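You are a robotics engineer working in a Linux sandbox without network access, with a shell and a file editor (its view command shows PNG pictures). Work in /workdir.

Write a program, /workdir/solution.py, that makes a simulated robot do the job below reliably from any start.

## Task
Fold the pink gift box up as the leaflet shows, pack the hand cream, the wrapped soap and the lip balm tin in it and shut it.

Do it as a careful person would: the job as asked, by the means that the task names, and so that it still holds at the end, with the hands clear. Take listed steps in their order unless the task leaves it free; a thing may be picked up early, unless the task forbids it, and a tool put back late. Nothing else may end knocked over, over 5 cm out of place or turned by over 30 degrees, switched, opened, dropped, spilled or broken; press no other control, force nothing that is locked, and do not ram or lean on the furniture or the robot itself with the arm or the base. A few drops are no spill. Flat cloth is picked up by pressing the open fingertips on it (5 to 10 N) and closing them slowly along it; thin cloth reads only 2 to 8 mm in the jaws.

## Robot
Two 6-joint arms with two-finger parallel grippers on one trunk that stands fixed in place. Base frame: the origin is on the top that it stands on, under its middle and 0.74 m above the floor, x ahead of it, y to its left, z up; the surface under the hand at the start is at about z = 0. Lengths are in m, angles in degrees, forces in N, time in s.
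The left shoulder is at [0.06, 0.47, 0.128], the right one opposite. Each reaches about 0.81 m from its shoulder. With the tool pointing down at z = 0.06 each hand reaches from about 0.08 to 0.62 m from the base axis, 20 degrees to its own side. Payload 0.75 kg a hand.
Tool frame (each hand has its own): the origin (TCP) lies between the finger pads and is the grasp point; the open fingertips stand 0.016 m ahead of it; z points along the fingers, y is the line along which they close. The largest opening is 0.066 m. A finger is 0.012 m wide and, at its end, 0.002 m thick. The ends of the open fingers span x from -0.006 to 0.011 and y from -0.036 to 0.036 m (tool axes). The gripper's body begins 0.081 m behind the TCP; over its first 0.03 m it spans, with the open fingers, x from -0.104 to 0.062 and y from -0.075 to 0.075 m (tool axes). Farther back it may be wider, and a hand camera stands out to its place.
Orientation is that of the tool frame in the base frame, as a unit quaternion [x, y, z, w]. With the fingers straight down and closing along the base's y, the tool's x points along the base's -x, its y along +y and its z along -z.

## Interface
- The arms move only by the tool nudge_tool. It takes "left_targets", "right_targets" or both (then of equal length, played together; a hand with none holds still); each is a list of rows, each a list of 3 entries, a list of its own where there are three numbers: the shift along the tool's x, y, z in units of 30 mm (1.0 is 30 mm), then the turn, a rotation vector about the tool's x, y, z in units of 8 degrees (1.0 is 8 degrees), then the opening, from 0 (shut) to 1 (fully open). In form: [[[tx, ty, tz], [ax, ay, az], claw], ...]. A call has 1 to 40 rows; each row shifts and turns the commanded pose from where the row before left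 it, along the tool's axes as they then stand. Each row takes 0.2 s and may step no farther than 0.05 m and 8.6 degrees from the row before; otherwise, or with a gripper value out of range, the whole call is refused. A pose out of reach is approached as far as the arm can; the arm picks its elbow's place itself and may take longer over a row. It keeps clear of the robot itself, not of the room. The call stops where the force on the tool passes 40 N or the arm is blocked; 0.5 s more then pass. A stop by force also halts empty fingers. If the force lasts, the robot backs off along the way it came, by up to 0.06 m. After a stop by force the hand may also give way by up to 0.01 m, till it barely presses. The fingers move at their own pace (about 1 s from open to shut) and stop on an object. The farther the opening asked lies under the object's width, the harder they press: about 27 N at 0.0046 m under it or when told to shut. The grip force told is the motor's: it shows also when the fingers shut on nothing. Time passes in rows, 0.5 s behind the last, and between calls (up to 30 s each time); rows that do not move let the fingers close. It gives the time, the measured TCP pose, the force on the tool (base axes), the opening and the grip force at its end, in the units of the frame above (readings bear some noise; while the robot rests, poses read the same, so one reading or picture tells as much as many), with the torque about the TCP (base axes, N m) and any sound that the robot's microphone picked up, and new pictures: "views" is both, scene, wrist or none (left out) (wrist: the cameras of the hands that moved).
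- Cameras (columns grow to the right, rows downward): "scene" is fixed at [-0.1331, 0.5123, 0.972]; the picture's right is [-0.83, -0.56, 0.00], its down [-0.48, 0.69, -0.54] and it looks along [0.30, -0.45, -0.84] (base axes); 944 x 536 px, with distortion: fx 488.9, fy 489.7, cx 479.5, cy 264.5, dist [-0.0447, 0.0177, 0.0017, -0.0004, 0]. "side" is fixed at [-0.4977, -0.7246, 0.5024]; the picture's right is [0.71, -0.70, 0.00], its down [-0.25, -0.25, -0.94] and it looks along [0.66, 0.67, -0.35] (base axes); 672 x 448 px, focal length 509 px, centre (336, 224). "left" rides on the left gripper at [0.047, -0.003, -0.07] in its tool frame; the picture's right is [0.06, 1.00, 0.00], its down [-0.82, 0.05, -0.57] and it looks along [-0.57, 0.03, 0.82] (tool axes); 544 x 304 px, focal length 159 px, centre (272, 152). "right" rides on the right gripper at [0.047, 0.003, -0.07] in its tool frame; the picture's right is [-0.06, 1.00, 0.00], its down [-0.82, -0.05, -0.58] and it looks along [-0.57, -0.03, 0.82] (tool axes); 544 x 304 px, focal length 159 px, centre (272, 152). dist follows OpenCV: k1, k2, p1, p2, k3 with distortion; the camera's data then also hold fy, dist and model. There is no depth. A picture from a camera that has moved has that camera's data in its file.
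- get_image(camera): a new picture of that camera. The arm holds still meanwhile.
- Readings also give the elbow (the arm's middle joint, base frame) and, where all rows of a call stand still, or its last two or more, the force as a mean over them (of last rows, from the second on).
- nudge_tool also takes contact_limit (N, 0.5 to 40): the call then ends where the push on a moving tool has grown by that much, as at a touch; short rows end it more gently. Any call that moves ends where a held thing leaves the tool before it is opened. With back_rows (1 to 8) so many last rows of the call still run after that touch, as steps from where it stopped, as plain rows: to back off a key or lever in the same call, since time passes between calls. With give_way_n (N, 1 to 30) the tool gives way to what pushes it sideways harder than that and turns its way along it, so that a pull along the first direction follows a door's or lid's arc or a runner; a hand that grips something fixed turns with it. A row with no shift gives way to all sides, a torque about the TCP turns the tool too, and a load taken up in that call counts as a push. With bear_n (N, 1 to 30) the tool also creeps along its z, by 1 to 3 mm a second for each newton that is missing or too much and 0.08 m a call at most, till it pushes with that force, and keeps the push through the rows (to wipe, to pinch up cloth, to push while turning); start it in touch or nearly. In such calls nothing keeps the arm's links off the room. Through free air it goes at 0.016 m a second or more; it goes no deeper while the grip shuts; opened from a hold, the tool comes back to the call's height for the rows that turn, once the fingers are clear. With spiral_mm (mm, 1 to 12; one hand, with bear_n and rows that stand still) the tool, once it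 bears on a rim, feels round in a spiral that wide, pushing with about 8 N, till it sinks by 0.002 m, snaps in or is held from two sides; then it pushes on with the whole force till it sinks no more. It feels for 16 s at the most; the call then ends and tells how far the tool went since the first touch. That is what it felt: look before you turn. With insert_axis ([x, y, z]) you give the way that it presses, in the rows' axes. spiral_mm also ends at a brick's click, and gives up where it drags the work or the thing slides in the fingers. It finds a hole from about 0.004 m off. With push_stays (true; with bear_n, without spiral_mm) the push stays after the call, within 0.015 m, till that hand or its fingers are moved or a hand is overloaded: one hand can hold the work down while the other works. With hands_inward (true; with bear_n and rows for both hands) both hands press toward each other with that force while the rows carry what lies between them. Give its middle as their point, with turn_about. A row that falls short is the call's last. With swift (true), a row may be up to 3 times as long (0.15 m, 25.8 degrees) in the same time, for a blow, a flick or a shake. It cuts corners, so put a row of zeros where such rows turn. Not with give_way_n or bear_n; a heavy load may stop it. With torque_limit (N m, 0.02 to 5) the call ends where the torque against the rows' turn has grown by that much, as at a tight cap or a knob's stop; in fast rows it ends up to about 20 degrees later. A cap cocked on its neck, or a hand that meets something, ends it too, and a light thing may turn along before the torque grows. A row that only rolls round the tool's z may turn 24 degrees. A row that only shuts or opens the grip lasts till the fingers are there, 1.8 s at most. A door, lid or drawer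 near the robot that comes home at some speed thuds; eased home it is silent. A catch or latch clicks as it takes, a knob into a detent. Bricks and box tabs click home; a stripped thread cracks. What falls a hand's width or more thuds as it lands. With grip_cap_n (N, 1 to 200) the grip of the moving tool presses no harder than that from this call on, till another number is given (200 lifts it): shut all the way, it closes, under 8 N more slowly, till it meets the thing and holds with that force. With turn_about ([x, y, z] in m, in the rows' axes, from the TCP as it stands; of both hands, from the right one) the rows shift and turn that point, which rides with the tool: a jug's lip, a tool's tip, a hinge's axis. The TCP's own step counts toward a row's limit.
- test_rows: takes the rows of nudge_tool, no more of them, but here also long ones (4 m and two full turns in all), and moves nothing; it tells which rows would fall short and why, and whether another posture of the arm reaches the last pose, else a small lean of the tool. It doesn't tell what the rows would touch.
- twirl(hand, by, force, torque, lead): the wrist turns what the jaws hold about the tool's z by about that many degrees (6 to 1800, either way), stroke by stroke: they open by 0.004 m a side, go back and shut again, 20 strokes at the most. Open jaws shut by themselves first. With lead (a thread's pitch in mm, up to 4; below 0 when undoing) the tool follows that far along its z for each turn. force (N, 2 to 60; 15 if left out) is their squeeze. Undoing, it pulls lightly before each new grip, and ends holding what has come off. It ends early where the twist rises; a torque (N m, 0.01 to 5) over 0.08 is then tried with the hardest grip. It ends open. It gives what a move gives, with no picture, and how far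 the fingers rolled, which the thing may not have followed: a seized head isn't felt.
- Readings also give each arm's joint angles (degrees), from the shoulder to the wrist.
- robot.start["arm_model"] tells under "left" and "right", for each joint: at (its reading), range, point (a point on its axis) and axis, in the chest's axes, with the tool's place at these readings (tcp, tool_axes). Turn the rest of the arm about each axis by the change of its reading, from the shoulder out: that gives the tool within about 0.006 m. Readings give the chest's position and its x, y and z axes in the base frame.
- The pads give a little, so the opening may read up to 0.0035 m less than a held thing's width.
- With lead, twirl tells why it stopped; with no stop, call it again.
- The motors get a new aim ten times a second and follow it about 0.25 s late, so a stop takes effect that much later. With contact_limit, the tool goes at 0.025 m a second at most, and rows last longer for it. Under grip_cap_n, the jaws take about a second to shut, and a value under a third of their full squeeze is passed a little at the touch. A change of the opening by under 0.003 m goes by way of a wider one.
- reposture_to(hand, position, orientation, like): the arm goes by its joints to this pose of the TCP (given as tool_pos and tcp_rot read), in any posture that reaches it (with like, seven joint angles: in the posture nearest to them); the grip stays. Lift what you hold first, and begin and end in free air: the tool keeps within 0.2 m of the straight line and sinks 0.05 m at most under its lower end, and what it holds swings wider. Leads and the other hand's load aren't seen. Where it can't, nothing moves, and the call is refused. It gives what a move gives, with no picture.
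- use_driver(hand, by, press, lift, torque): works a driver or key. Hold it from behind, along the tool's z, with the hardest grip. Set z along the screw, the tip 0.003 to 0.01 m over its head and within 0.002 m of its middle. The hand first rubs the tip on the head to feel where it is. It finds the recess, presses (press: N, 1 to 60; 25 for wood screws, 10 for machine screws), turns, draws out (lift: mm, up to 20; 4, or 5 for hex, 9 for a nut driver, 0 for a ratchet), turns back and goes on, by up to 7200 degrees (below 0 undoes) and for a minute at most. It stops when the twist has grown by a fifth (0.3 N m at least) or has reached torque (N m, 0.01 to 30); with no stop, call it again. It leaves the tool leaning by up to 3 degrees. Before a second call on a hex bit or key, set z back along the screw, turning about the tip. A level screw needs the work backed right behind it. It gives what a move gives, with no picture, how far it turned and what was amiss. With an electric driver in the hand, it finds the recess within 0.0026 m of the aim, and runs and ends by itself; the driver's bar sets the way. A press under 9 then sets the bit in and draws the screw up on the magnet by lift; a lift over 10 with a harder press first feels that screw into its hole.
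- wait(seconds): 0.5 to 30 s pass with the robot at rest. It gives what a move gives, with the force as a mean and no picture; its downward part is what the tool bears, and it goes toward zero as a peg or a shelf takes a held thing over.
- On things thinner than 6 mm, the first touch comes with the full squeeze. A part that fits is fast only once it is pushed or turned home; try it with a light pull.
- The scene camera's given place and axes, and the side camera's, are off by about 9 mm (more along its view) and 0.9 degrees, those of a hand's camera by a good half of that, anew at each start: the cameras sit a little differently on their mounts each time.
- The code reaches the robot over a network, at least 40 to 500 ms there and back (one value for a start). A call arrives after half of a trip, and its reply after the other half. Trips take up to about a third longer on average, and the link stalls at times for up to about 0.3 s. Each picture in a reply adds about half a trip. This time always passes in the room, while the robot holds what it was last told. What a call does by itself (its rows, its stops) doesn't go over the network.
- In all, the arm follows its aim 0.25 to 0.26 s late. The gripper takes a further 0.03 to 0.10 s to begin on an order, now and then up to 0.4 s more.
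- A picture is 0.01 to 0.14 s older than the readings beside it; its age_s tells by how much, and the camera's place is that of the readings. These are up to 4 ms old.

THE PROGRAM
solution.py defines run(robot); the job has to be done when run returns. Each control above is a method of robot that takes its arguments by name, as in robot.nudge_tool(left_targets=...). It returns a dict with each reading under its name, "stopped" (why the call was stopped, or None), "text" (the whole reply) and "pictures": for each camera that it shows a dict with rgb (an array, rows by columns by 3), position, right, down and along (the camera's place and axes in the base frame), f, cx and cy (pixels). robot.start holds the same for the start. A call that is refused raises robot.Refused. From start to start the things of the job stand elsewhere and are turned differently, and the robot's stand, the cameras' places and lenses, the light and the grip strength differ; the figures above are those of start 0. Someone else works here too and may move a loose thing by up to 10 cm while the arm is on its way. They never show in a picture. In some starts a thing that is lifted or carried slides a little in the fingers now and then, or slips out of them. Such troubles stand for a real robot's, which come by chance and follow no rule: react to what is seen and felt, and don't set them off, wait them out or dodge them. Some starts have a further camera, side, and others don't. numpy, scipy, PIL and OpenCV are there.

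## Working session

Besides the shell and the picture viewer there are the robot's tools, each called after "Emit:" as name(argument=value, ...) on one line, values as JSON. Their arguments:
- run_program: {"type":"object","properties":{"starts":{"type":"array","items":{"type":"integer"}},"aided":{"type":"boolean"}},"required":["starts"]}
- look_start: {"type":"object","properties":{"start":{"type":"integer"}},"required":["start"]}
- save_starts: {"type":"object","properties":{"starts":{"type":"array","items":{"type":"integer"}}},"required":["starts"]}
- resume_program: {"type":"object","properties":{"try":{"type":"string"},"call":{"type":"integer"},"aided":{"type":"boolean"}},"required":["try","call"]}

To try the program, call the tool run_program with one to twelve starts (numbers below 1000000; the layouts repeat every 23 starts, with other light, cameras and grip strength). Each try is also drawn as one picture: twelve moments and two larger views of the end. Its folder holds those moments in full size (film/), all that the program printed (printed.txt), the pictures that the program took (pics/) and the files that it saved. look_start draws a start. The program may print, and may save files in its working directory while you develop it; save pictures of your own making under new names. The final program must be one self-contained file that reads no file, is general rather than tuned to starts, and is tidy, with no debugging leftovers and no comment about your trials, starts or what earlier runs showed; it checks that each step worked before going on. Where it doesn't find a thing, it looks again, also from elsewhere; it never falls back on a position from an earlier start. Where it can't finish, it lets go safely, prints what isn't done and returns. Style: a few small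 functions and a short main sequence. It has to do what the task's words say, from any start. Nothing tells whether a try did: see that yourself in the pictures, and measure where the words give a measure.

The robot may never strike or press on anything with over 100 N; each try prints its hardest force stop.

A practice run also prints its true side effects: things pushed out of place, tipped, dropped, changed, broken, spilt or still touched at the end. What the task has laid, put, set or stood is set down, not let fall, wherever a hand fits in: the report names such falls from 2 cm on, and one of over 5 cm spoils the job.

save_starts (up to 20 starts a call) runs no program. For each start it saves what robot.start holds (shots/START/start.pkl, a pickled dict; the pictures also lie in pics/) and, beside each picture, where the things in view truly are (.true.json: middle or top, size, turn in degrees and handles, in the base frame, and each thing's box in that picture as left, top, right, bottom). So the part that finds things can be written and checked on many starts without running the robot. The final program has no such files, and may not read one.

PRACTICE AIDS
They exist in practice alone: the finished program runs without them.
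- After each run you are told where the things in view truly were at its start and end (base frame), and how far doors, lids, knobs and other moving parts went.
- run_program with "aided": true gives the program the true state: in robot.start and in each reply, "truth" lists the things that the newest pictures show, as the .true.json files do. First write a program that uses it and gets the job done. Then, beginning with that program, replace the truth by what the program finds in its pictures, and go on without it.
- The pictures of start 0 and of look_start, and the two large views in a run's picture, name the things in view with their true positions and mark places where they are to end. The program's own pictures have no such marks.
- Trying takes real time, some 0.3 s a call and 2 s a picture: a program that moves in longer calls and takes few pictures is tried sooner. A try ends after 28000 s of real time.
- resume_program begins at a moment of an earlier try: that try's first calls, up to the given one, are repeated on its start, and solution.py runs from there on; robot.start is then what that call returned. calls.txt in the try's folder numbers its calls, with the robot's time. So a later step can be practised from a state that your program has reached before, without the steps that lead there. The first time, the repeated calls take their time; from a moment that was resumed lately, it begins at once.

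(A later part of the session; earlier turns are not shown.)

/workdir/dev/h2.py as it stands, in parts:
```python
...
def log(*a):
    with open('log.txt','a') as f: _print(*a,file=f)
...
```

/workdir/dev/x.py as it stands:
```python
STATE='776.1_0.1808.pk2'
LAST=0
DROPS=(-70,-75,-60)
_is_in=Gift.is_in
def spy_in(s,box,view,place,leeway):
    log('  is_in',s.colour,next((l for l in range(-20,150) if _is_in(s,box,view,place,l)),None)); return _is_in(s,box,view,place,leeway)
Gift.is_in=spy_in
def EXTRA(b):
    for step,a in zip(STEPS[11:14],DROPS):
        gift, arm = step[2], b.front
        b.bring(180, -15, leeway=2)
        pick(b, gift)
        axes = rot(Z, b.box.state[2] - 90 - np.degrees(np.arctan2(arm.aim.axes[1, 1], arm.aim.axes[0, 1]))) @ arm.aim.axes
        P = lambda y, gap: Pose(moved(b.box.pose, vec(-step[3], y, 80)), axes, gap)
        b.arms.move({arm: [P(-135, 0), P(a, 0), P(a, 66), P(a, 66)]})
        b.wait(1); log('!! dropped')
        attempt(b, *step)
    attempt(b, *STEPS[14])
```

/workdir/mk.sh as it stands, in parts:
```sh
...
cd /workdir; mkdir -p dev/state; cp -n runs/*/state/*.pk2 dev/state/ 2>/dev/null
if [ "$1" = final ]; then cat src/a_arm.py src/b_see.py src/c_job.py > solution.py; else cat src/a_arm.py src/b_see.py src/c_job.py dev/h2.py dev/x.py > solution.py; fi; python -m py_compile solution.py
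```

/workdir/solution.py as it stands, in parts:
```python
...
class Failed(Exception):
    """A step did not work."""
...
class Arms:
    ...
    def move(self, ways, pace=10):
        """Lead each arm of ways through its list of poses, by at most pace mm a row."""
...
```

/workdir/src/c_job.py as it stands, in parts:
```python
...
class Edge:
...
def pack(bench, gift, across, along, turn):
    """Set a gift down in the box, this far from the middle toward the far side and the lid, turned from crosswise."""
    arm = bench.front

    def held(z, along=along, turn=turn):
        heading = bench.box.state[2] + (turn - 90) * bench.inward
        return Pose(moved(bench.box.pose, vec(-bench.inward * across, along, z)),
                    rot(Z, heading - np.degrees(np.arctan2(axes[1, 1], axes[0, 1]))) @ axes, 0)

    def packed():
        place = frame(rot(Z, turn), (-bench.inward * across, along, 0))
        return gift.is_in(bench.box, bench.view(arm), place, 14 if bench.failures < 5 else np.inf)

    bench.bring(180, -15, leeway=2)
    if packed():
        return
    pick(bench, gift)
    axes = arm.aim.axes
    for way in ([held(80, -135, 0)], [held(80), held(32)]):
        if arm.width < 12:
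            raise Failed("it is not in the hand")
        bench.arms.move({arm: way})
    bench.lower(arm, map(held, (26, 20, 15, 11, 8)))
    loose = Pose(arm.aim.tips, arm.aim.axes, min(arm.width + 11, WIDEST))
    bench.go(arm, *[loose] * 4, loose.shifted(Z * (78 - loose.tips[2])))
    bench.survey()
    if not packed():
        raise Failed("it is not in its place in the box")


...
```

Emit:
resume_program(try="096_start147", call=278, aided=true)

```text
start 147: the program ran to its end; ended at 2251 s after 678 calls; force stops 8, the hardest at 45 N; side effects: gift lid is still touched; gift balm was dropped, not set down; lip balm tin was let fall 7 cm into its place; picture: runs/098_start147/film.png
truly, at the start (base frame, m): pink gift box middle [0.186, -0.088, 0.002], turned 176.0 degrees; hand cream middle [0.251, 0.284, 0.019], turned -96.0 degrees; pink gift box inside top [0.186, -0.09, 0.003], turned 176.0 degrees; wrapped soap middle [0.179, 0.292, 0.019], turned -96.0 degrees; lip balm tin middle [0.103, 0.301, 0.019], turned -96.0 degrees; pink gift box left lid wing middle [0.265, -0.317, 0.002], turned to 0.0 degrees (shut 90.0, open 0.0); gift goods board middle [0.177, 0.292, 0.005], turned -96.0 degrees; pink gift box lid flap middle [0.161, -0.409, 0.002], turned to 0.0 degrees (shut 90.0, open 0.0); pink gift box lid middle [0.169, -0.307, 0.002], turned to 0.0 degrees (shut 90.0, open 0.0); pink gift box left back ear middle [0.284, -0.208, 0.002], turned to 0.0 degrees (shut 90.0, open 0.0); pink gift box back wall middle [0.177, -0.2, 0.002], turned to -0.0 degrees (shut 90.0, open 0.0); pink gift box inner wall middle [0.199, 0.081, 0.002], turned to -0.0 degrees (shut 90.0, open 0.0); pink gift box right lid wing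 middle [0.072, -0.302, 0.002], turned to 0.0 degrees (shut 90.0, open 0.0); pink gift box wall top middle [0.197, 0.053, 0.002], turned to -0.0 degrees (shut 90.0, open 0.0); gift box leaflet middle [0.449, -0.055, 0.133], turned -94.0 degrees; pink gift box left side middle [0.293, -0.096, 0.002], turned to -0.0 degrees (shut 90.0, open 0.0)
truly, at the end (base frame, m): pink gift box middle [0.184, 0.055, 0.002], turned 180.0 degrees; hand cream middle [0.165, 0.058, 0.018], turned 20.0 degrees; pink gift box inside top [0.184, 0.053, 0.003], turned 180.0 degrees; wrapped soap middle [0.213, 0.021, 0.013], turned -89.0 degrees; lip balm tin middle [0.149, 0.013, 0.013], turned 19.0 degrees; pink gift box lid flap middle [0.184, 0.026, 0.191], turned to 78.9 degrees (shut 90.0, open 0.0); pink gift box lid middle [0.184, -0.026, 0.121], turned to 53.3 degrees (shut 90.0, open 0.0); pink gift box wall top middle [0.185, 0.138, 0.052], turned to 92.0 degrees (shut 90.0, open 0.0); pink gift box right lid wing middle [0.107, -0.006, 0.116], turned to 90.0 degrees (shut 90.0, open 0.0); pink gift box left lid wing middle [0.261, -0.007, 0.116], turned to 90.2 degrees (shut 90.0, open 0.0); pink gift box front wall middle [0.185, 0.141, 0.027], turned to 89.5 degrees (shut 90.0, open 0.0); pink gift box inner wall middle [0.185, 0.134, 0.027], turned to 87.2 degrees (shut 90.0, open 0.0); pink gift box back wall middle [0.184, -0.045, 0.024], turned to 59.6 degrees (shut 90.0, open 0.0); pink gift box right back ear middle [0.132, -0.028, 0.026], turned to 91.3 degrees (shut 90.0, open 0.0); pink gift box left back ear middle [0.236, -0.028, 0.026], turned to 91.4 degrees (shut 90.0, open 0.0); pink gift box right side middle [0.103, 0.055, 0.027], turned to 91.5 degrees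 (shut 90.0, open 0.0)
truly, parts that move: pink gift box left lid wing turns from 90 (shut) to 0 (open) degrees: 0 at the start, 0 to 95.5 on the way, 90.2 at the end; pink gift box lid flap turns from 90 (shut) to 0 (open) degrees: 0 at the start, 0 to 103.5 on the way, 78.9 at the end; pink gift box lid turns from 90 (shut) to 0 (open) degrees: 0 at the start, -0.8 to 82.6 on the way, 53.3 at the end; pink gift box left back ear turns from 90 (shut) to 0 (open) degrees: 0 at the start, 0 to 104.3 on the way, 91.4 at the end; pink gift box back wall turns from 90 (shut) to 0 (open) degrees: -0 at the start, -0 to 90.8 on the way, 59.6 at the end; pink gift box inner wall turns from 90 (shut) to 0 (open) degrees: -0 at the start, -0 to 98.7 on the way, 87.2 at the end; pink gift box right lid wing turns from 90 (shut) to 0 (open) degrees: 0 at the start, 0 to 92 on the way, 90 at the end; pink gift box wall top turns from 90 (shut) to 0 (open) degrees: -0 at the start, -0 to 93.9 on the way, 92 at the end
Trying to pack the hand cream: it is not in view
Trying to pack the hand cream: it is not in view
Trying to pack the hand cream: it is not in view
Trying to pack the hand cream: it is not in view
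Trying to pack the hand cream: it is not in view
Trying to pack the soap: it is not in its place in the box
Trying to pack the soap: stopped in row 6 (left hand): the force on the tool passed its limit at 45 N (the readings are from after the stop); the commanded pose is now the measured one
Trying to pack the soap: it is not in its place in the box
Trying to shut the box: the lid doesn't stay down
Trying to shut the box: stopped in row 18 (right hand): the force on the tool passed its limit at 40 N (the readings are from after the stop); the commanded pose is now the measured one
Trying to shut the box: stopped in row 19 (right hand): the force on the tool passed its limit at 41 N (the readings are from after the stop); the commanded pose is now the measured one
Trying to shut the box: stopped in row 17 (right hand): the force on the tool passed its limit at 40 N (the readings are from after the stop); the commanded pose is now the measured one
Trying to shut the box: stopped in row 19 (right hand): the force on the tool passed its limit at 41 N (the readings are from after the stop); the commanded pose is now the measured one
Trying to shut the box: stopped in row 4 (right hand): the force on the tool passed its limit at 40 N (the readings are from after the stop); the commanded pose is now the measured one
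Trying to shut the box: the lid doesn't stay down
Trying to shut the box: the lid doesn't stay down
Trying to shut the box: stopped in row 5 (right hand): the force on the tool passed its limit at 41 N (the readings are from after the stop); the commanded pose is now the measured one
Trying to shut the box: stopped in row 5 (right hand): the force on the tool passed its limit at 43 N (the readings are from after the stop); the commanded pose is now the measured one
```

```bash
cd /workdir && cat > dr.sh <<'EOF'
#!/bin/sh
cd /workdir; grep "find\|!!\|is_in\|   >\|cream\[\|soap\[\|tin\[" runs/$(ls runs | tail -1)/log.txt | sed 's/[a-zA-Z_]*:[0-9]*>//g;s/(the readings.*//;s/ e\[[^]]*\]//;s/ f\[[^]]*\]//' | tr -s ' ' | cut -c1-130 | uniq | head -${1:-60}
EOF
chmod +x dr.sh; ./dr.sh
```

```text
 find green True [253. 282. 83. 9.] err [ 2.4 -1.6]
 find green True [254. 283. 83. 9.] err [ 2.9 -1.2]
 . 306 pick:1179 F[ -72 -293 42] w28.5 cream[252, 282, 44, -97, 0]
 . 307 EXTRA:1386 F[ 3 -70 80] w66.0 cream[181, 56, 18, 0, 90]
!! dropped
 is_in green 86
 find green False
!! Trying to pack the hand cream: it is not in view
 is_in green 86
 find green False
!! Trying to pack the hand cream: it is not in view
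 is_in green 86
 find green False
!! Trying to pack the hand cream: it is not in view
 is_in green 86
 find green False
!! Trying to pack the hand cream: it is not in view
 is_in green 86
 find green False
!! Trying to pack the hand cream: it is not in view
 is_in green 86
 find purple True [180. 290. 83. 9.] err [ 1.1 -2.4]
 find purple True [180. 291. 83. 9.] err [ 1.2 -1.2]
 . 447 pick:1179 F[ 1 -301 42] w42.7 soap[178, 291, 45, -97, 0]
 . 448 EXTRA:1386 F[-25 -75 80] w65.8 soap[208, 59, 55, 0, 42]
!! dropped
 is_in purple 20
 find purple False
 find purple True [205. 61. 1. 9.] err [-3. 1.6]
 find purple True [197. 61. 15. 9.] err [-11.4 1.6]
 find purple True [199. 61. 14. 9.] err [-9. 2.]
 . 468 lower:737 F[-18 -70 27] w57.9 soap[207, 52, 57, 4, 68]
 . 469 lower:737 F[-18 -70 24] w58.2 soap[207, 41, 55, 14, 97]
 . 471 pick:1177 F[-18 -70 16] w28.0 BW=38 box[206, -13, 2, -166, 0] cream[180, 52, 18, 14, 90] soap[201, 57, 55, 14, 90]
 . 472 pick:1179 F[-18 -70 86] w27.9 box[209, -11, 68, -165, 1] cream[180, 52, 85, 15, 91] soap[202, 58, 123, 15, 91]
 . 473 pack:1205 F[ -25 -135 80] w27.9 box[194, 54, 63, -179, 1] cream[182, 123, 82, 1, 91] soap[204, 123, 119, 1, 91]
 . 474 pack:1205 F[-25 -26 32] w27.9 BW=59 box[279, 3, 21, -90, 1] cream[210, -7, 36, 90, 90] soap[210, 15, 74, 90, 90]
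 . 475 lower:737 F[-25 -26 26] w27.9 box[279, 3, 15, -90, 1] cream[210, -7, 30, 90, 90] soap[210, 15, 67, 90, 90]
 . 476 lower:737 F[-25 -26 20] w27.9 box[279, 3, 8, -91, 1] cream[209, -8, 24, 89, 90] soap[209, 15, 61, 89, 90]
 . 477 lower:737 F[-25 -26 15] w27.9 box[279, 2, 5, -91, 1] cream[209, -8, 20, 89, 90] soap[209, 14, 57, 89, 90]
 . 479 pack:1208 F[-25 -26 78] w39.0 box[277, 0, 2, -92, 0] cream[209, -9, 18, 88, 90] soap[210, 14, 55, 88, 90]
 is_in purple 74
!! Trying to pack the soap: it is not in its place in the box
 . 502 tow:811 F[ 0 -85 42] w36.0 cream[210, -10, 18, 88, 93] soap[213, 10, 55, 89, 93]
 > 502 stopped in row 6 (left hand): the force on the tool passed its limit at 45 N 
!! Trying to pack the soap: stopped in row 6 (left hand): the force on the tool passed its limit at 45 N 
 . 503 back_off:831 F[-14 -9 79] w46.3 cream[211, -11, 19, 88, 96] soap[216, 10, 56, 89, 96]
 . 504 back_off:832 F[-12 -12 139] w46.3 cream[209, -11, 18, 88, 90] soap[210, 10, 55, 88, 90]
 . 517 tow:811 F[ 0 -85 80] w29.8 BW=53 box[241, -9, 2, -86, 0] cream[175, -26, 18, 94, 90] soap[173, -6, 55, 94, 90]
 . 526 tow:811 F[ 0 -85 80] w29.9 BW=46 box[211, 3, 2, -79, 0] cream[146, -20, 18, 101, 90] soap[141, 5, 55, 100, 90]
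 . 535 tow:811 F[ 0 -85 80] w30.6 BW=43 box[199, -5, 2, -84, 0] cream[139, -26, 18, 99, 90] soap[176, -3, 13, 98, 180]
 is_in purple 36
 find purple True [175. -20. 98. 2.] err [ -0.6 -16.7]
 find purple True [173. -4. 98. 2.] err [-2.8 -0.7]
 find purple True [173. -4. 97. 2.] err [-2.6 -0.6]
 . 562 lower:737 F[13 -7 16] w52.0 cream[137, -26, 18, 99, 90]
 . 564 pick:1177 F[13 -7 8] w43.2 cream[134, -27, 18, 98, 90] soap[181, -2, 13, 99, 180]
 . 565 pick:1179 F[13 -7 78] w43.2 soap[180, -2, 80, 99, 180]
 . 566 pack:1205 F[ -25 -135 80] w43.2 soap[201, 129, 82, -173, 180]
 . 567 pack:1205 F[-25 -26 32] w43.2 soap[214, 19, 35, -83, 180]
```

```bash
cd /workdir && cp -r src dev/src_098_inplace && cp dev/src_097/*.py src/ && : > dev/x.py && PYTHONPATH=. python - <<'EOF'
from dev.ed import Ed
with Ed('src/c_job.py') as e:
    e.sub('''    for way in ([held(80, -135, 0)], [held(80), held(32)]):
        if arm.width < 12:
            raise Failed("it is not in the hand")
        bench.arms.move({arm: way})
''','''    for way, pace in (([held(80, -135, 0)], 10), ([held(80, along, 0)], 30), ([held(80), held(32)], 10)):
        if arm.width < 12:
            raise Failed("it is not in the hand")
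        bench.arms.move({arm: way}, pace)
''')
EOF
./mk.sh final; diff dev/solution_094.py solution.py
```

```text
563c563
<         return np.sum(sample(view.colours[self.colour], view.project(moved(box.pose, grid))[0]) > 0.5) > 25
---
>         return np.sum(sample(view.colours[self.colour], view.project(moved(box.pose, grid))[0]) > 0.5) > 8
906c906
<         held = np.linalg.norm(arm.actual().tips - arm.aim.tips) < 12
---
>         held = np.linalg.norm(arm.actual().tips - arm.aim.tips) < 14
1139a1140,1149
> def seen_closely(bench, gift, pose):
>     """Whether the hand's camera shows a gift from this pose or, as gloss may hide its colour, from beside it."""
>     arm = bench.front
>     for stand in filter(arm.reaches, (pose.shifted(aside * pose.axes[:, 1]) for aside in (0, 45, -45))):
>         bench.arms.move({arm: [stand]}, 20)
>         if gift.find(bench.view(arm)):
>             return True
>     return False
> 
> 
1145,1146c1155,1159
<         for _ in range(4):
<             if not gift.find(bench.view(arm)):
---
>         if not gift.find(bench.view(arm)):
>             continue
>         for _ in range(3):
>             goal = over(arm, gift)
>             if not seen_closely(bench, gift, goal):
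1148,1150c1161,1162
<             goal, last = over(arm, gift), arm.aim
<             bench.arms.move({arm: [goal]}, 20)
<             if last.steps_to(goal, 10) == 1:
---
>             if goal.steps_to(over(arm, gift), 10) == 1:
>                 bench.arms.move({arm: [over(arm, gift)]}, 20)
1183c1195
<     for way in ([held(80, -135, 0)], [held(80), held(32)]):
---
>     for way, pace in (([held(80, -135, 0)], 10), ([held(80, along, 0)], 30), ([held(80), held(32)], 10)):
1186c1198
<         bench.arms.move({arm: way})
---
>         bench.arms.move({arm: way}, pace)
```

Emit:
run_program(starts=[157,158,159,160,161,162,163,164,170,172,173,179])

```text
start 157: the program ran to its end; ended at 1083 s after 423 calls; force stops 0; side effects: none; picture: runs/099_start157/film.png
truly, at the start (base frame, m): pink gift box middle [0.234, -0.102, 0.002], turned 178.0 degrees; hand cream middle [0.241, 0.304, 0.019], turned -83.0 degrees; pink gift box inside top [0.234, -0.104, 0.003], turned 178.0 degrees; wrapped soap middle [0.169, 0.295, 0.019], turned -83.0 degrees; lip balm tin middle [0.093, 0.286, 0.019], turned -83.0 degrees; pink gift box front wall middle [0.238, 0.01, 0.002], turned to -0.0 degrees (shut 90.0, open 0.0); pink gift box left front ear middle [0.345, 0.007, 0.002], turned to -0.0 degrees (shut 90.0, open 0.0); pink gift box wall top middle [0.239, 0.039, 0.002], turned to -0.0 degrees (shut 90.0, open 0.0); pink gift box inner wall middle [0.24, 0.068, 0.002], turned to -0.0 degrees (shut 90.0, open 0.0); pink gift box left side middle [0.342, -0.105, 0.002], turned to -0.0 degrees (shut 90.0, open 0.0); gift box leaflet middle [0.493, -0.079, 0.133], turned -78.0 degrees; pink gift box right front ear middle [0.131, 0.014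, 0.002], turned to -0.0 degrees (shut 90.0, open 0.0); pink gift box right side middle [0.127, -0.099, 0.002], turned to -0.0 degrees (shut 90.0, open 0.0); pink gift box left back ear middle [0.338, -0.217, 0.002], turned to 0.0 degrees (shut 90.0, open 0.0); pink gift box back wall middle [0.231, -0.214, 0.002], turned to -0.0 degrees (shut 90.0, open 0.0); gift goods board middle [0.167, 0.295, 0.005], turned -83.0 degrees
truly, at the end (base frame, m): pink gift box middle [0.179, -0.006, 0.002], turned 180.0 degrees; hand cream middle [0.171, -0.044, 0.013], turned -1.0 degrees; pink gift box inside top [0.179, -0.007, 0.003], turned 180.0 degrees; wrapped soap middle [0.201, 0.018, 0.013], turned 90.0 degrees; lip balm tin middle [0.146, 0.015, 0.013], turned 6.0 degrees; gift goods board middle [0.167, 0.295, 0.005], turned -83.0 degrees; pink gift box left back ear middle [0.232, -0.089, 0.027], turned to 89.4 degrees (shut 90.0, open 0.0); gift box leaflet middle [0.493, -0.079, 0.133], turned -78.0 degrees; pink gift box left front ear middle [0.231, 0.078, 0.027], turned to 89.6 degrees (shut 90.0, open 0.0); pink gift box back wall middle [0.179, -0.093, 0.027], turned to 87.6 degrees (shut 90.0, open 0.0); pink gift box wall top middle [0.179, 0.078, 0.053], turned to 86.2 degrees (shut 90.0, open 0.0); pink gift box front wall middle [0.179, 0.081, 0.027], turned to 89.4 degrees (shut 90.0, open 0.0); pink gift box inner wall middle [0.179, 0.074, 0.028], turned to 93.0 degrees (shut 90.0, open 0.0); pink gift box lid flap middle [0.179, 0.07, 0.03], turned to 86.9 degrees (shut 90.0, open 0.0); pink gift box right back ear middle [0.126, -0.089, 0.027], turned to 89.9 degrees (shut 90.0, open 0.0); pink gift box right front ear middle [0.127, 0.078, 0.027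], turned to 89.6 degrees (shut 90.0, open 0.0)
truly, parts that move: pink gift box front wall turns from 90 (shut) to 0 (open) degrees: -0 at the start, -0.1 to 90.5 on the way, 89.4 at the end; pink gift box left front ear turns from 90 (shut) to 0 (open) degrees: -0 at the start, -41.8 to 151.7 on the way, 89.6 at the end; pink gift box wall top turns from 90 (shut) to 0 (open) degrees: -0 at the start, -0 to 96.6 on the way, 86.2 at the end; pink gift box inner wall turns from 90 (shut) to 0 (open) degrees: -0 at the start, -0.2 to 110.5 on the way, 93 at the end; pink gift box left side turns from 90 (shut) to 0 (open) degrees: -0 at the start, -0 to 150.1 on the way, 89.6 at the end; pink gift box right front ear turns from 90 (shut) to 0 (open) degrees: -0 at the start, -69.4 to 152.8 on the way, 89.6 at the end; pink gift box right side turns from 90 (shut) to 0 (open) degrees: -0 at the start, -0 to 158.1 on the way, 89.6 at the end; pink gift box left back ear turns from 90 (shut) to 0 (open) degrees: 0 at the start, -41.8 to 150.1 on the way, 89.4 at the end
The box is folded, packed and shut.

start 158: the program ran to its end; ended at 965 s after 401 calls; force stops 0; side effects: none; picture: runs/099_start158/film.png
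truly, at the start (base frame, m): pink gift box middle [0.209, -0.103, 0.002], turned -170.0 degrees; hand cream middle [0.26, 0.316, 0.019], turned -70.0 degrees; pink gift box inside top [0.209, -0.105, 0.003], turned -170.0 degrees; wrapped soap middle [0.191, 0.292, 0.019], turned -70.0 degrees; lip balm tin middle [0.12, 0.266, 0.019], turned -70.0 degrees; pink gift box lid flap middle [0.264, -0.42, 0.002], turned to 0.0 degrees (shut 90.0, open 0.0); pink gift box left lid wing middle [0.343, -0.306, 0.002], turned to 0.0 degrees (shut 90.0, open 0.0); pink gift box lid middle [0.247, -0.319, 0.002], turned to 0.0 degrees (shut 90.0, open 0.0); pink gift box right lid wing middle [0.152, -0.339, 0.002], turned to 0.0 degrees (shut 90.0, open 0.0); gift goods board middle [0.19, 0.291, 0.005], turned -70.0 degrees; pink gift box left back ear middle [0.334, -0.195, 0.002], turned to 0.0 degrees (shut 90.0, open 0.0); pink gift box back wall middle [0.228, -0.214, 0.002], turned to -0.0 degrees (shut 90.0, open 0.0); pink gift box right back ear middle [0.123, -0.232, 0.002], turned to 0.0 degrees (shut 90.0, open 0.0); gift box leaflet middle [0.441, -0.058, 0.133], turned -85.0 degrees; pink gift box left side middle [0.314, -0.085, 0.002], turned to -0.0 degrees (shut 90.0, open 0.0)
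truly, at the end (base frame, m): pink gift box middle [0.185, -0.004, 0.002], turned -179.0 degrees; hand cream middle [0.182, -0.041, 0.013], turned 2.0 degrees; pink gift box inside top [0.185, -0.006, 0.003], turned -179.0 degrees; wrapped soap middle [0.207, 0.023, 0.013], turned 91.0 degrees; lip balm tin middle [0.152, 0.019, 0.013], turned 20.0 degrees; gift goods board middle [0.189, 0.291, 0.005], turned -70.0 degrees; pink gift box left back ear middle [0.24, -0.087, 0.027], turned to 89.6 degrees (shut 90.0, open 0.0); gift box leaflet middle [0.441, -0.058, 0.133], turned -85.0 degrees; pink gift box left front ear middle [0.237, 0.08, 0.027], turned to 89.6 degrees (shut 90.0, open 0.0); pink gift box wall top middle [0.184, 0.079, 0.053], turned to 83.1 degrees (shut 90.0, open 0.0); pink gift box back wall middle [0.187, -0.092, 0.027], turned to 87.6 degrees (shut 90.0, open 0.0); pink gift box front wall middle [0.184, 0.083, 0.027], turned to 89.5 degrees (shut 90.0, open 0.0); pink gift box inner wall middle [0.184, 0.075, 0.028], turned to 96.0 degrees (shut 90.0, open 0.0); pink gift box lid flap middle [0.185, 0.071, 0.03], turned to 86.8 degrees (shut 90.0, open 0.0); pink gift box right back ear middle [0.133, -0.088, 0.027], turned to 89.6 degrees (shut 90.0, open 0.0); pink gift box right front ear middle [0.132, 0.079, 0.027], turned to 89.6 degrees (shut 90.0, open 0.0)
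truly, parts that move: pink gift box lid flap turns from 90 (shut) to 0 (open) degrees: 0 at the start, 0 to 138.1 on the way, 86.8 at the end; pink gift box left lid wing turns from 90 (shut) to 0 (open) degrees: 0 at the start, 0 to 158.9 on the way, 94.5 at the end; pink gift box lid turns from 90 (shut) to 0 (open) degrees: 0 at the start, -2.9 to 93.9 on the way, 93 at the end; pink gift box right lid wing turns from 90 (shut) to 0 (open) degrees: 0 at the start, 0 to 160.3 on the way, 95.4 at the end; pink gift box left back ear turns from 90 (shut) to 0 (open) degrees: 0 at the start, -27.9 to 152.6 on the way, 89.6 at the end; pink gift box back wall turns from 90 (shut) to 0 (open) degrees: -0 at the start, -0.5 to 90.5 on the way, 87.6 at the end; pink gift box right back ear turns from 90 (shut) to 0 (open) degrees: 0 at the start, -70.2 to 154.4 on the way, 89.6 at the end; pink gift box left side turns from 90 (shut) to 0 (open) degrees: -0 at the start, -0 to 146.6 on the way, 89.6 at the end
The box is folded, packed and shut.

start 159: the program ran to its end; ended at 973 s after 396 calls; force stops 0; side effects: none; picture: runs/099_start159/film.png
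truly, at the start (base frame, m): pink gift box middle [0.199, -0.099, 0.002], turned 173.0 degrees; hand cream middle [0.256, 0.282, 0.019], turned -96.0 degrees; pink gift box inside top [0.198, -0.101, 0.003], turned 173.0 degrees; wrapped soap middle [0.183, 0.289, 0.019], turned -96.0 degrees; lip balm tin middle [0.107, 0.297, 0.019], turned -96.0 degrees; pink gift box left lid wing middle [0.266, -0.332, 0.002], turned to 0.0 degrees (shut 90.0, open 0.0); pink gift box lid flap middle [0.157, -0.418, 0.002], turned to 0.0 degrees (shut 90.0, open 0.0); pink gift box left back ear middle [0.29, -0.224, 0.002], turned to 0.0 degrees (shut 90.0, open 0.0); gift goods board middle [0.181, 0.289, 0.005], turned -96.0 degrees; pink gift box lid middle [0.17, -0.316, 0.002], turned to 0.0 degrees (shut 90.0, open 0.0); pink gift box back wall middle [0.184, -0.21, 0.002], turned to -0.0 degrees (shut 90.0, open 0.0); pink gift box right lid wing middle [0.074, -0.307, 0.002], turned to 0.0 degrees (shut 90.0, open 0.0); pink gift box left side middle [0.305, -0.113, 0.002], turned to -0.0 degrees (shut 90.0, open 0.0); gift box leaflet middle [0.499, -0.056, 0.133], turned -82.0 degrees
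truly, at the end (base frame, m): pink gift box middle [0.175, -0.007, 0.002], turned -180.0 degrees; hand cream middle [0.17, -0.047, 0.013], turned 0.0 degrees; pink gift box inside top [0.175, -0.009, 0.003], turned -180.0 degrees; wrapped soap middle [0.198, 0.02, 0.013], turned 90.0 degrees; lip balm tin middle [0.143, 0.013, 0.013], turned -6.0 degrees; gift goods board middle [0.181, 0.29, 0.005], turned -96.0 degrees; pink gift box left back ear middle [0.228, -0.091, 0.027], turned to 89.5 degrees (shut 90.0, open 0.0); pink gift box left front ear middle [0.227, 0.076, 0.027], turned to 89.6 degrees (shut 90.0, open 0.0); pink gift box wall top middle [0.175, 0.076, 0.053], turned to 83.3 degrees (shut 90.0, open 0.0); pink gift box back wall middle [0.175, -0.095, 0.027], turned to 87.6 degrees (shut 90.0, open 0.0); pink gift box front wall middle [0.175, 0.079, 0.027], turned to 89.5 degrees (shut 90.0, open 0.0); pink gift box inner wall middle [0.175, 0.072, 0.028], turned to 95.8 degrees (shut 90.0, open 0.0); gift box leaflet middle [0.499, -0.056, 0.133], turned -82.0 degrees; pink gift box lid flap middle [0.175, 0.068, 0.029], turned to 86.5 degrees (shut 90.0, open 0.0); pink gift box right front ear middle [0.122, 0.076, 0.027], turned to 89.6 degrees (shut 90.0, open 0.0); pink gift box left lid wing middle [0.25, -0.011, 0.031], turned to 95.6 degrees (shut 90.0, open 0.0)
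truly, parts that move: pink gift box left lid wing turns from 90 (shut) to 0 (open) degrees: 0 at the start, 0 to 161 on the way, 95.6 at the end; pink gift box lid flap turns from 90 (shut) to 0 (open) degrees: 0 at the start, 0 to 132.3 on the way, 86.5 at the end; pink gift box left back ear turns from 90 (shut) to 0 (open) degrees: 0 at the start, -43.4 to 154.3 on the way, 89.5 at the end; pink gift box lid turns from 90 (shut) to 0 (open) degrees: 0 at the start, -3 to 94.1 on the way, 93.3 at the end; pink gift box back wall turns from 90 (shut) to 0 (open) degrees: -0 at the start, -0 to 90.5 on the way, 87.6 at the end; pink gift box right lid wing turns from 90 (shut) to 0 (open) degrees: 0 at the start, 0 to 158.7 on the way, 94.4 at the end; pink gift box left side turns from 90 (shut) to 0 (open) degrees: -0 at the start, -0 to 150.5 on the way, 89.7 at the end; pink gift box wall top turns from 90 (shut) to 0 (open) degrees: -0 at the start, -0 to 96.9 on the way, 83.3 at the end
The box is folded, packed and shut.

start 160: the program ran to its end; ended at 1081 s after 464 calls; force stops 0; side effects: none; picture: runs/099_start160/film.png
truly, at the start (base frame, m): pink gift box middle [0.209, -0.114, 0.002], turned 148.0 degrees; hand cream middle [0.238, 0.253, 0.019], turned -93.0 degrees; pink gift box inside top [0.208, -0.115, 0.003], turned 148.0 degrees; wrapped soap middle [0.165, 0.256, 0.019], turned -93.0 degrees; lip balm tin middle [0.089, 0.261, 0.019], turned -93.0 degrees; pink gift box front wall middle [0.268, -0.018, 0.002], turned to -0.0 degrees (shut 90.0, open 0.0); pink gift box wall top middle [0.283, 0.006, 0.002], turned to -0.0 degrees (shut 90.0, open 0.0); pink gift box inner wall middle [0.298, 0.03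, 0.002], turned to -0.0 degrees (shut 90.0, open 0.0); pink gift box left front ear middle [0.359, -0.074, 0.002], turned to -0.0 degrees (shut 90.0, open 0.0); pink gift box right front ear middle [0.177, 0.038, 0.002], turned to -0.0 degrees (shut 90.0, open 0.0); gift box leaflet middle [0.514, 0.05, 0.133], turned -86.0 degrees; pink gift box left side middle [0.3, -0.17, 0.002], turned to -0.0 degrees (shut 90.0, open 0.0); gift goods board middle [0.163, 0.257, 0.005], turned -93.0 degrees; pink gift box right side middle [0.118, -0.057, 0.002], turned to -0.0 degrees (shut 90.0, open 0.0); pink gift box back wall middle [0.15, -0.209, 0.002], turned to -0.0 degrees (shut 90.0, open 0.0); pink gift box left back ear middle [0.241, -0.265, 0.002], turned to 0.0 degrees (shut 90.0, open 0.0)
truly, at the end (base frame, m): pink gift box middle [0.174, -0.004, 0.002], turned 180.0 degrees; hand cream middle [0.17, -0.043, 0.013], turned 0.0 degrees; pink gift box inside top [0.174, -0.006, 0.003], turned 180.0 degrees; wrapped soap middle [0.197, 0.023, 0.013], turned 90.0 degrees; lip balm tin middle [0.144, 0.017, 0.013], turned -2.0 degrees; gift goods board middle [0.163, 0.257, 0.005], turned -93.0 degrees; pink gift box left back ear middle [0.227, -0.088, 0.027], turned to 90.6 degrees (shut 90.0, open 0.0); pink gift box left front ear middle [0.227, 0.079, 0.027], turned to 89.6 degrees (shut 90.0, open 0.0); pink gift box wall top middle [0.175, 0.079, 0.053], turned to 83.6 degrees (shut 90.0, open 0.0); pink gift box back wall middle [0.174, -0.092, 0.027], turned to 87.6 degrees (shut 90.0, open 0.0); pink gift box front wall middle [0.175, 0.082, 0.027], turned to 89.5 degrees (shut 90.0, open 0.0); pink gift box inner wall middle [0.175, 0.075, 0.028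], turned to 95.5 degrees (shut 90.0, open 0.0); pink gift box lid flap middle [0.175, 0.071, 0.032], turned to 87.4 degrees (shut 90.0, open 0.0); pink gift box right back ear middle [0.121, -0.087, 0.027], turned to 90.4 degrees (shut 90.0, open 0.0); gift box leaflet middle [0.514, 0.05, 0.133], turned -86.0 degrees; pink gift box right front ear middle [0.123, 0.079, 0.027], turned to 89.6 degrees (shut 90.0, open 0.0)
truly, parts that move: pink gift box front wall turns from 90 (shut) to 0 (open) degrees: -0 at the start, -0.1 to 90.5 on the way, 89.5 at the end; pink gift box wall top turns from 90 (shut) to 0 (open) degrees: -0 at the start, -0 to 96.7 on the way, 83.6 at the end; pink gift box inner wall turns from 90 (shut) to 0 (open) degrees: -0 at the start, -0.4 to 109.6 on the way, 95.5 at the end; pink gift box left front ear turns from 90 (shut) to 0 (open) degrees: -0 at the start, -34.4 to 154.2 on the way, 89.6 at the end; pink gift box right front ear turns from 90 (shut) to 0 (open) degrees: -0 at the start, -73.4 to 151.9 on the way, 89.6 at the end; pink gift box left side turns from 90 (shut) to 0 (open) degrees: -0 at the start, -0 to 148.3 on the way, 89.6 at the end; pink gift box right side turns from 90 (shut) to 0 (open) degrees: -0 at the start, -0 to 159.3 on the way, 89.6 at the end; pink gift box back wall turns from 90 (shut) to 0 (open) degrees: -0 at the start, -0.6 to 90.5 on the way, 87.6 at the end
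Trying to fold up the far side: the fingers slip off the left side
The box is folded, packed and shut.

start 161: the program ran to its end; ended at 1041 s after 409 calls; force stops 0; side effects: none; picture: runs/099_start161/film.png
truly, at the start (base frame, m): pink gift box middle [0.185, -0.021, 0.002], turned -166.0 degrees; hand cream middle [0.198, 0.279, 0.019], turned -104.0 degrees; pink gift box inside top [0.185, -0.023, 0.003], turned -166.0 degrees; wrapped soap middle [0.127, 0.296, 0.019], turned -104.0 degrees; lip balm tin middle [0.053, 0.314, 0.019], turned -104.0 degrees; pink gift box lid flap middle [0.26, -0.334, 0.002], turned to 0.0 degrees (shut 90.0, open 0.0); pink gift box left lid wing middle [0.331, -0.215, 0.002], turned to 0.0 degrees (shut 90.0, open 0.0); gift goods board middle [0.125, 0.297, 0.005], turned -104.0 degrees; pink gift box lid middle [0.236, -0.234, 0.002], turned to 0.0 degrees (shut 90.0, open 0.0); pink gift box left front ear middle [0.263, 0.114, 0.002], turned to -0.0 degrees (shut 90.0, open 0.0); pink gift box right lid wing middle [0.143, -0.26, 0.002], turned to 0.0 degrees (shut 90.0, open 0.0); gift box leaflet middle [0.449, 0.044, 0.133], turned -92.0 degrees; pink gift box inner wall middle [0.145, 0.144, 0.002], turned to -0.0 degrees (shut 90.0, open 0.0); pink gift box wall top middle [0.152, 0.116, 0.002], turned to -0.0 degrees (shut 90.0, open 0.0); pink gift box left back ear middle [0.315, -0.105, 0.002], turned to 0.0 degrees (shut 90.0, open 0.0); pink gift box front wall middle [0.159, 0.088, 0.002], turned to -0.0 degrees (shut 90.0, open 0.0)
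truly, at the end (base frame, m): pink gift box middle [0.182, -0.008, 0.002], turned 179.0 degrees; hand cream middle [0.178, -0.048, 0.013], turned 0.0 degrees; pink gift box inside top [0.182, -0.01, 0.003], turned 179.0 degrees; wrapped soap middle [0.205, 0.015, 0.013], turned 89.0 degrees; lip balm tin middle [0.149, 0.013, 0.013], turned -14.0 degrees; gift goods board middle [0.125, 0.297, 0.005], turned -104.0 degrees; pink gift box left back ear middle [0.234, -0.092, 0.027], turned to 90.3 degrees (shut 90.0, open 0.0); pink gift box left front ear middle [0.236, 0.074, 0.027], turned to 89.6 degrees (shut 90.0, open 0.0); pink gift box wall top middle [0.184, 0.075, 0.053], turned to 81.5 degrees (shut 90.0, open 0.0); gift box leaflet middle [0.449, 0.044, 0.133], turned -92.0 degrees; pink gift box back wall middle [0.181, -0.096, 0.027], turned to 87.7 degrees (shut 90.0, open 0.0); pink gift box front wall middle [0.184, 0.078, 0.027], turned to 89.5 degrees (shut 90.0, open 0.0); pink gift box inner wall middle [0.184, 0.071, 0.028], turned to 97.6 degrees (shut 90.0, open 0.0); pink gift box lid flap middle [0.184, 0.067, 0.029], turned to 86.6 degrees (shut 90.0, open 0.0); pink gift box right back ear middle [0.128, -0.091, 0.027], turned to 90.2 degrees (shut 90.0, open 0.0); pink gift box right front ear middle [0.131, 0.076, 0.027], turned to 89.6 degrees (shut 90.0, open 0.0)
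truly, parts that move: pink gift box lid flap turns from 90 (shut) to 0 (open) degrees: 0 at the start, 0 to 132.4 on the way, 86.6 at the end; pink gift box left lid wing turns from 90 (shut) to 0 (open) degrees: 0 at the start, 0 to 157.9 on the way, 93.8 at the end; pink gift box lid turns from 90 (shut) to 0 (open) degrees: 0 at the start, -3 to 94.1 on the way, 93.2 at the end; pink gift box left front ear turns from 90 (shut) to 0 (open) degrees: -0 at the start, -35.8 to 152.4 on the way, 89.6 at the end; pink gift box right lid wing turns from 90 (shut) to 0 (open) degrees: 0 at the start, 0 to 159.3 on the way, 94.7 at the end; pink gift box inner wall turns from 90 (shut) to 0 (open) degrees: -0 at the start, -0.2 to 109.5 on the way, 97.6 at the end; pink gift box wall top turns from 90 (shut) to 0 (open) degrees: -0 at the start, -0.5 to 96.4 on the way, 81.5 at the end; pink gift box left back ear turns from 90 (shut) to 0 (open) degrees: 0 at the start, -35.7 to 153.3 on the way, 90.3 at the end
The box is folded, packed and shut.

start 162: the program ran to its end; ended at 966 s after 401 calls; force stops 0; side effects: none; picture: runs/099_start162/film.png
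truly, at the start (base frame, m): pink gift box middle [0.185, -0.102, 0.002], turned 170.0 degrees; hand cream middle [0.218, 0.258, 0.019], turned -99.0 degrees; pink gift box inside top [0.185, -0.104, 0.003], turned 170.0 degrees; wrapped soap middle [0.146, 0.27, 0.019], turned -99.0 degrees; lip balm tin middle [0.071, 0.282, 0.019], turned -99.0 degrees; pink gift box left lid wing middle [0.243, -0.338, 0.002], turned to 0.0 degrees (shut 90.0, open 0.0); pink gift box left back ear middle [0.272, -0.231, 0.002], turned to 0.0 degrees (shut 90.0, open 0.0); pink gift box lid flap middle [0.131, -0.42, 0.002], turned to 0.0 degrees (shut 90.0, open 0.0); pink gift box lid middle [0.149, -0.319, 0.002], turned to 0.0 degrees (shut 90.0, open 0.0); pink gift box back wall middle [0.167, -0.213, 0.002], turned to -0.0 degrees (shut 90.0, open 0.0); gift goods board middle [0.144, 0.27, 0.005], turned -99.0 degrees; pink gift box left side middle [0.291, -0.12, 0.002], turned to -0.0 degrees (shut 90.0, open 0.0); pink gift box right lid wing middle [0.053, -0.306, 0.002], turned to 0.0 degrees (shut 90.0, open 0.0)
truly, at the end (base frame, m): pink gift box middle [0.185, -0.007, 0.002], turned 180.0 degrees; hand cream middle [0.178, -0.045, 0.013], turned 0.0 degrees; pink gift box inside top [0.185, -0.009, 0.003], turned 180.0 degrees; wrapped soap middle [0.207, 0.017, 0.013], turned 90.0 degrees; lip balm tin middle [0.151, 0.015, 0.013], turned -9.0 degrees; gift goods board middle [0.144, 0.27, 0.005], turned -99.0 degrees; pink gift box left back ear middle [0.238, -0.091, 0.027], turned to 89.4 degrees (shut 90.0, open 0.0); pink gift box left front ear middle [0.238, 0.076, 0.027], turned to 89.6 degrees (shut 90.0, open 0.0); pink gift box back wall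 middle [0.185, -0.095, 0.027], turned to 87.6 degrees (shut 90.0, open 0.0); pink gift box wall top middle [0.185, 0.077, 0.053], turned to 82.6 degrees (shut 90.0, open 0.0); pink gift box front wall middle [0.185, 0.08, 0.027], turned to 89.5 degrees (shut 90.0, open 0.0); pink gift box inner wall middle [0.185, 0.073, 0.028], turned to 96.5 degrees (shut 90.0, open 0.0); pink gift box lid flap middle [0.185, 0.068, 0.031], turned to 87.1 degrees (shut 90.0, open 0.0); pink gift box right back ear middle [0.132, -0.09, 0.027], turned to 89.5 degrees (shut 90.0, open 0.0); gift box leaflet middle [0.481, -0.028, 0.133], turned -98.0 degrees; pink gift box right front ear middle [0.133, 0.077, 0.027], turned to 89.6 degrees (shut 90.0, open 0.0)
truly, parts that move: pink gift box left lid wing turns from 90 (shut) to 0 (open) degrees: 0 at the start, 0 to 164.8 on the way, 98.2 at the end; pink gift box left back ear turns from 90 (shut) to 0 (open) degrees: 0 at the start, -34.4 to 151.1 on the way, 89.4 at the end; pink gift box lid flap turns from 90 (shut) to 0 (open) degrees: 0 at the start, 0 to 134.3 on the way, 87.1 at the end; pink gift box lid turns from 90 (shut) to 0 (open) degrees: 0 at the start, -3 to 93 on the way, 92.6 at the end; pink gift box back wall turns from 90 (shut) to 0 (open) degrees: -0 at the start, -0.9 to 90.5 on the way, 87.6 at the end; pink gift box left side turns from 90 (shut) to 0 (open) degrees: -0 at the start, -0 to 148.3 on the way, 89.6 at the end; pink gift box right lid wing turns from 90 (shut) to 0 (open) degrees: 0 at the start, 0 to 161.2 on the way, 96 at the end; pink gift box inner wall turns from 90 (shut) to 0 (open) degrees: -0 at the start, -0.3 to 110.8 on the way, 96.5 at the end
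The box is folded, packed and shut.

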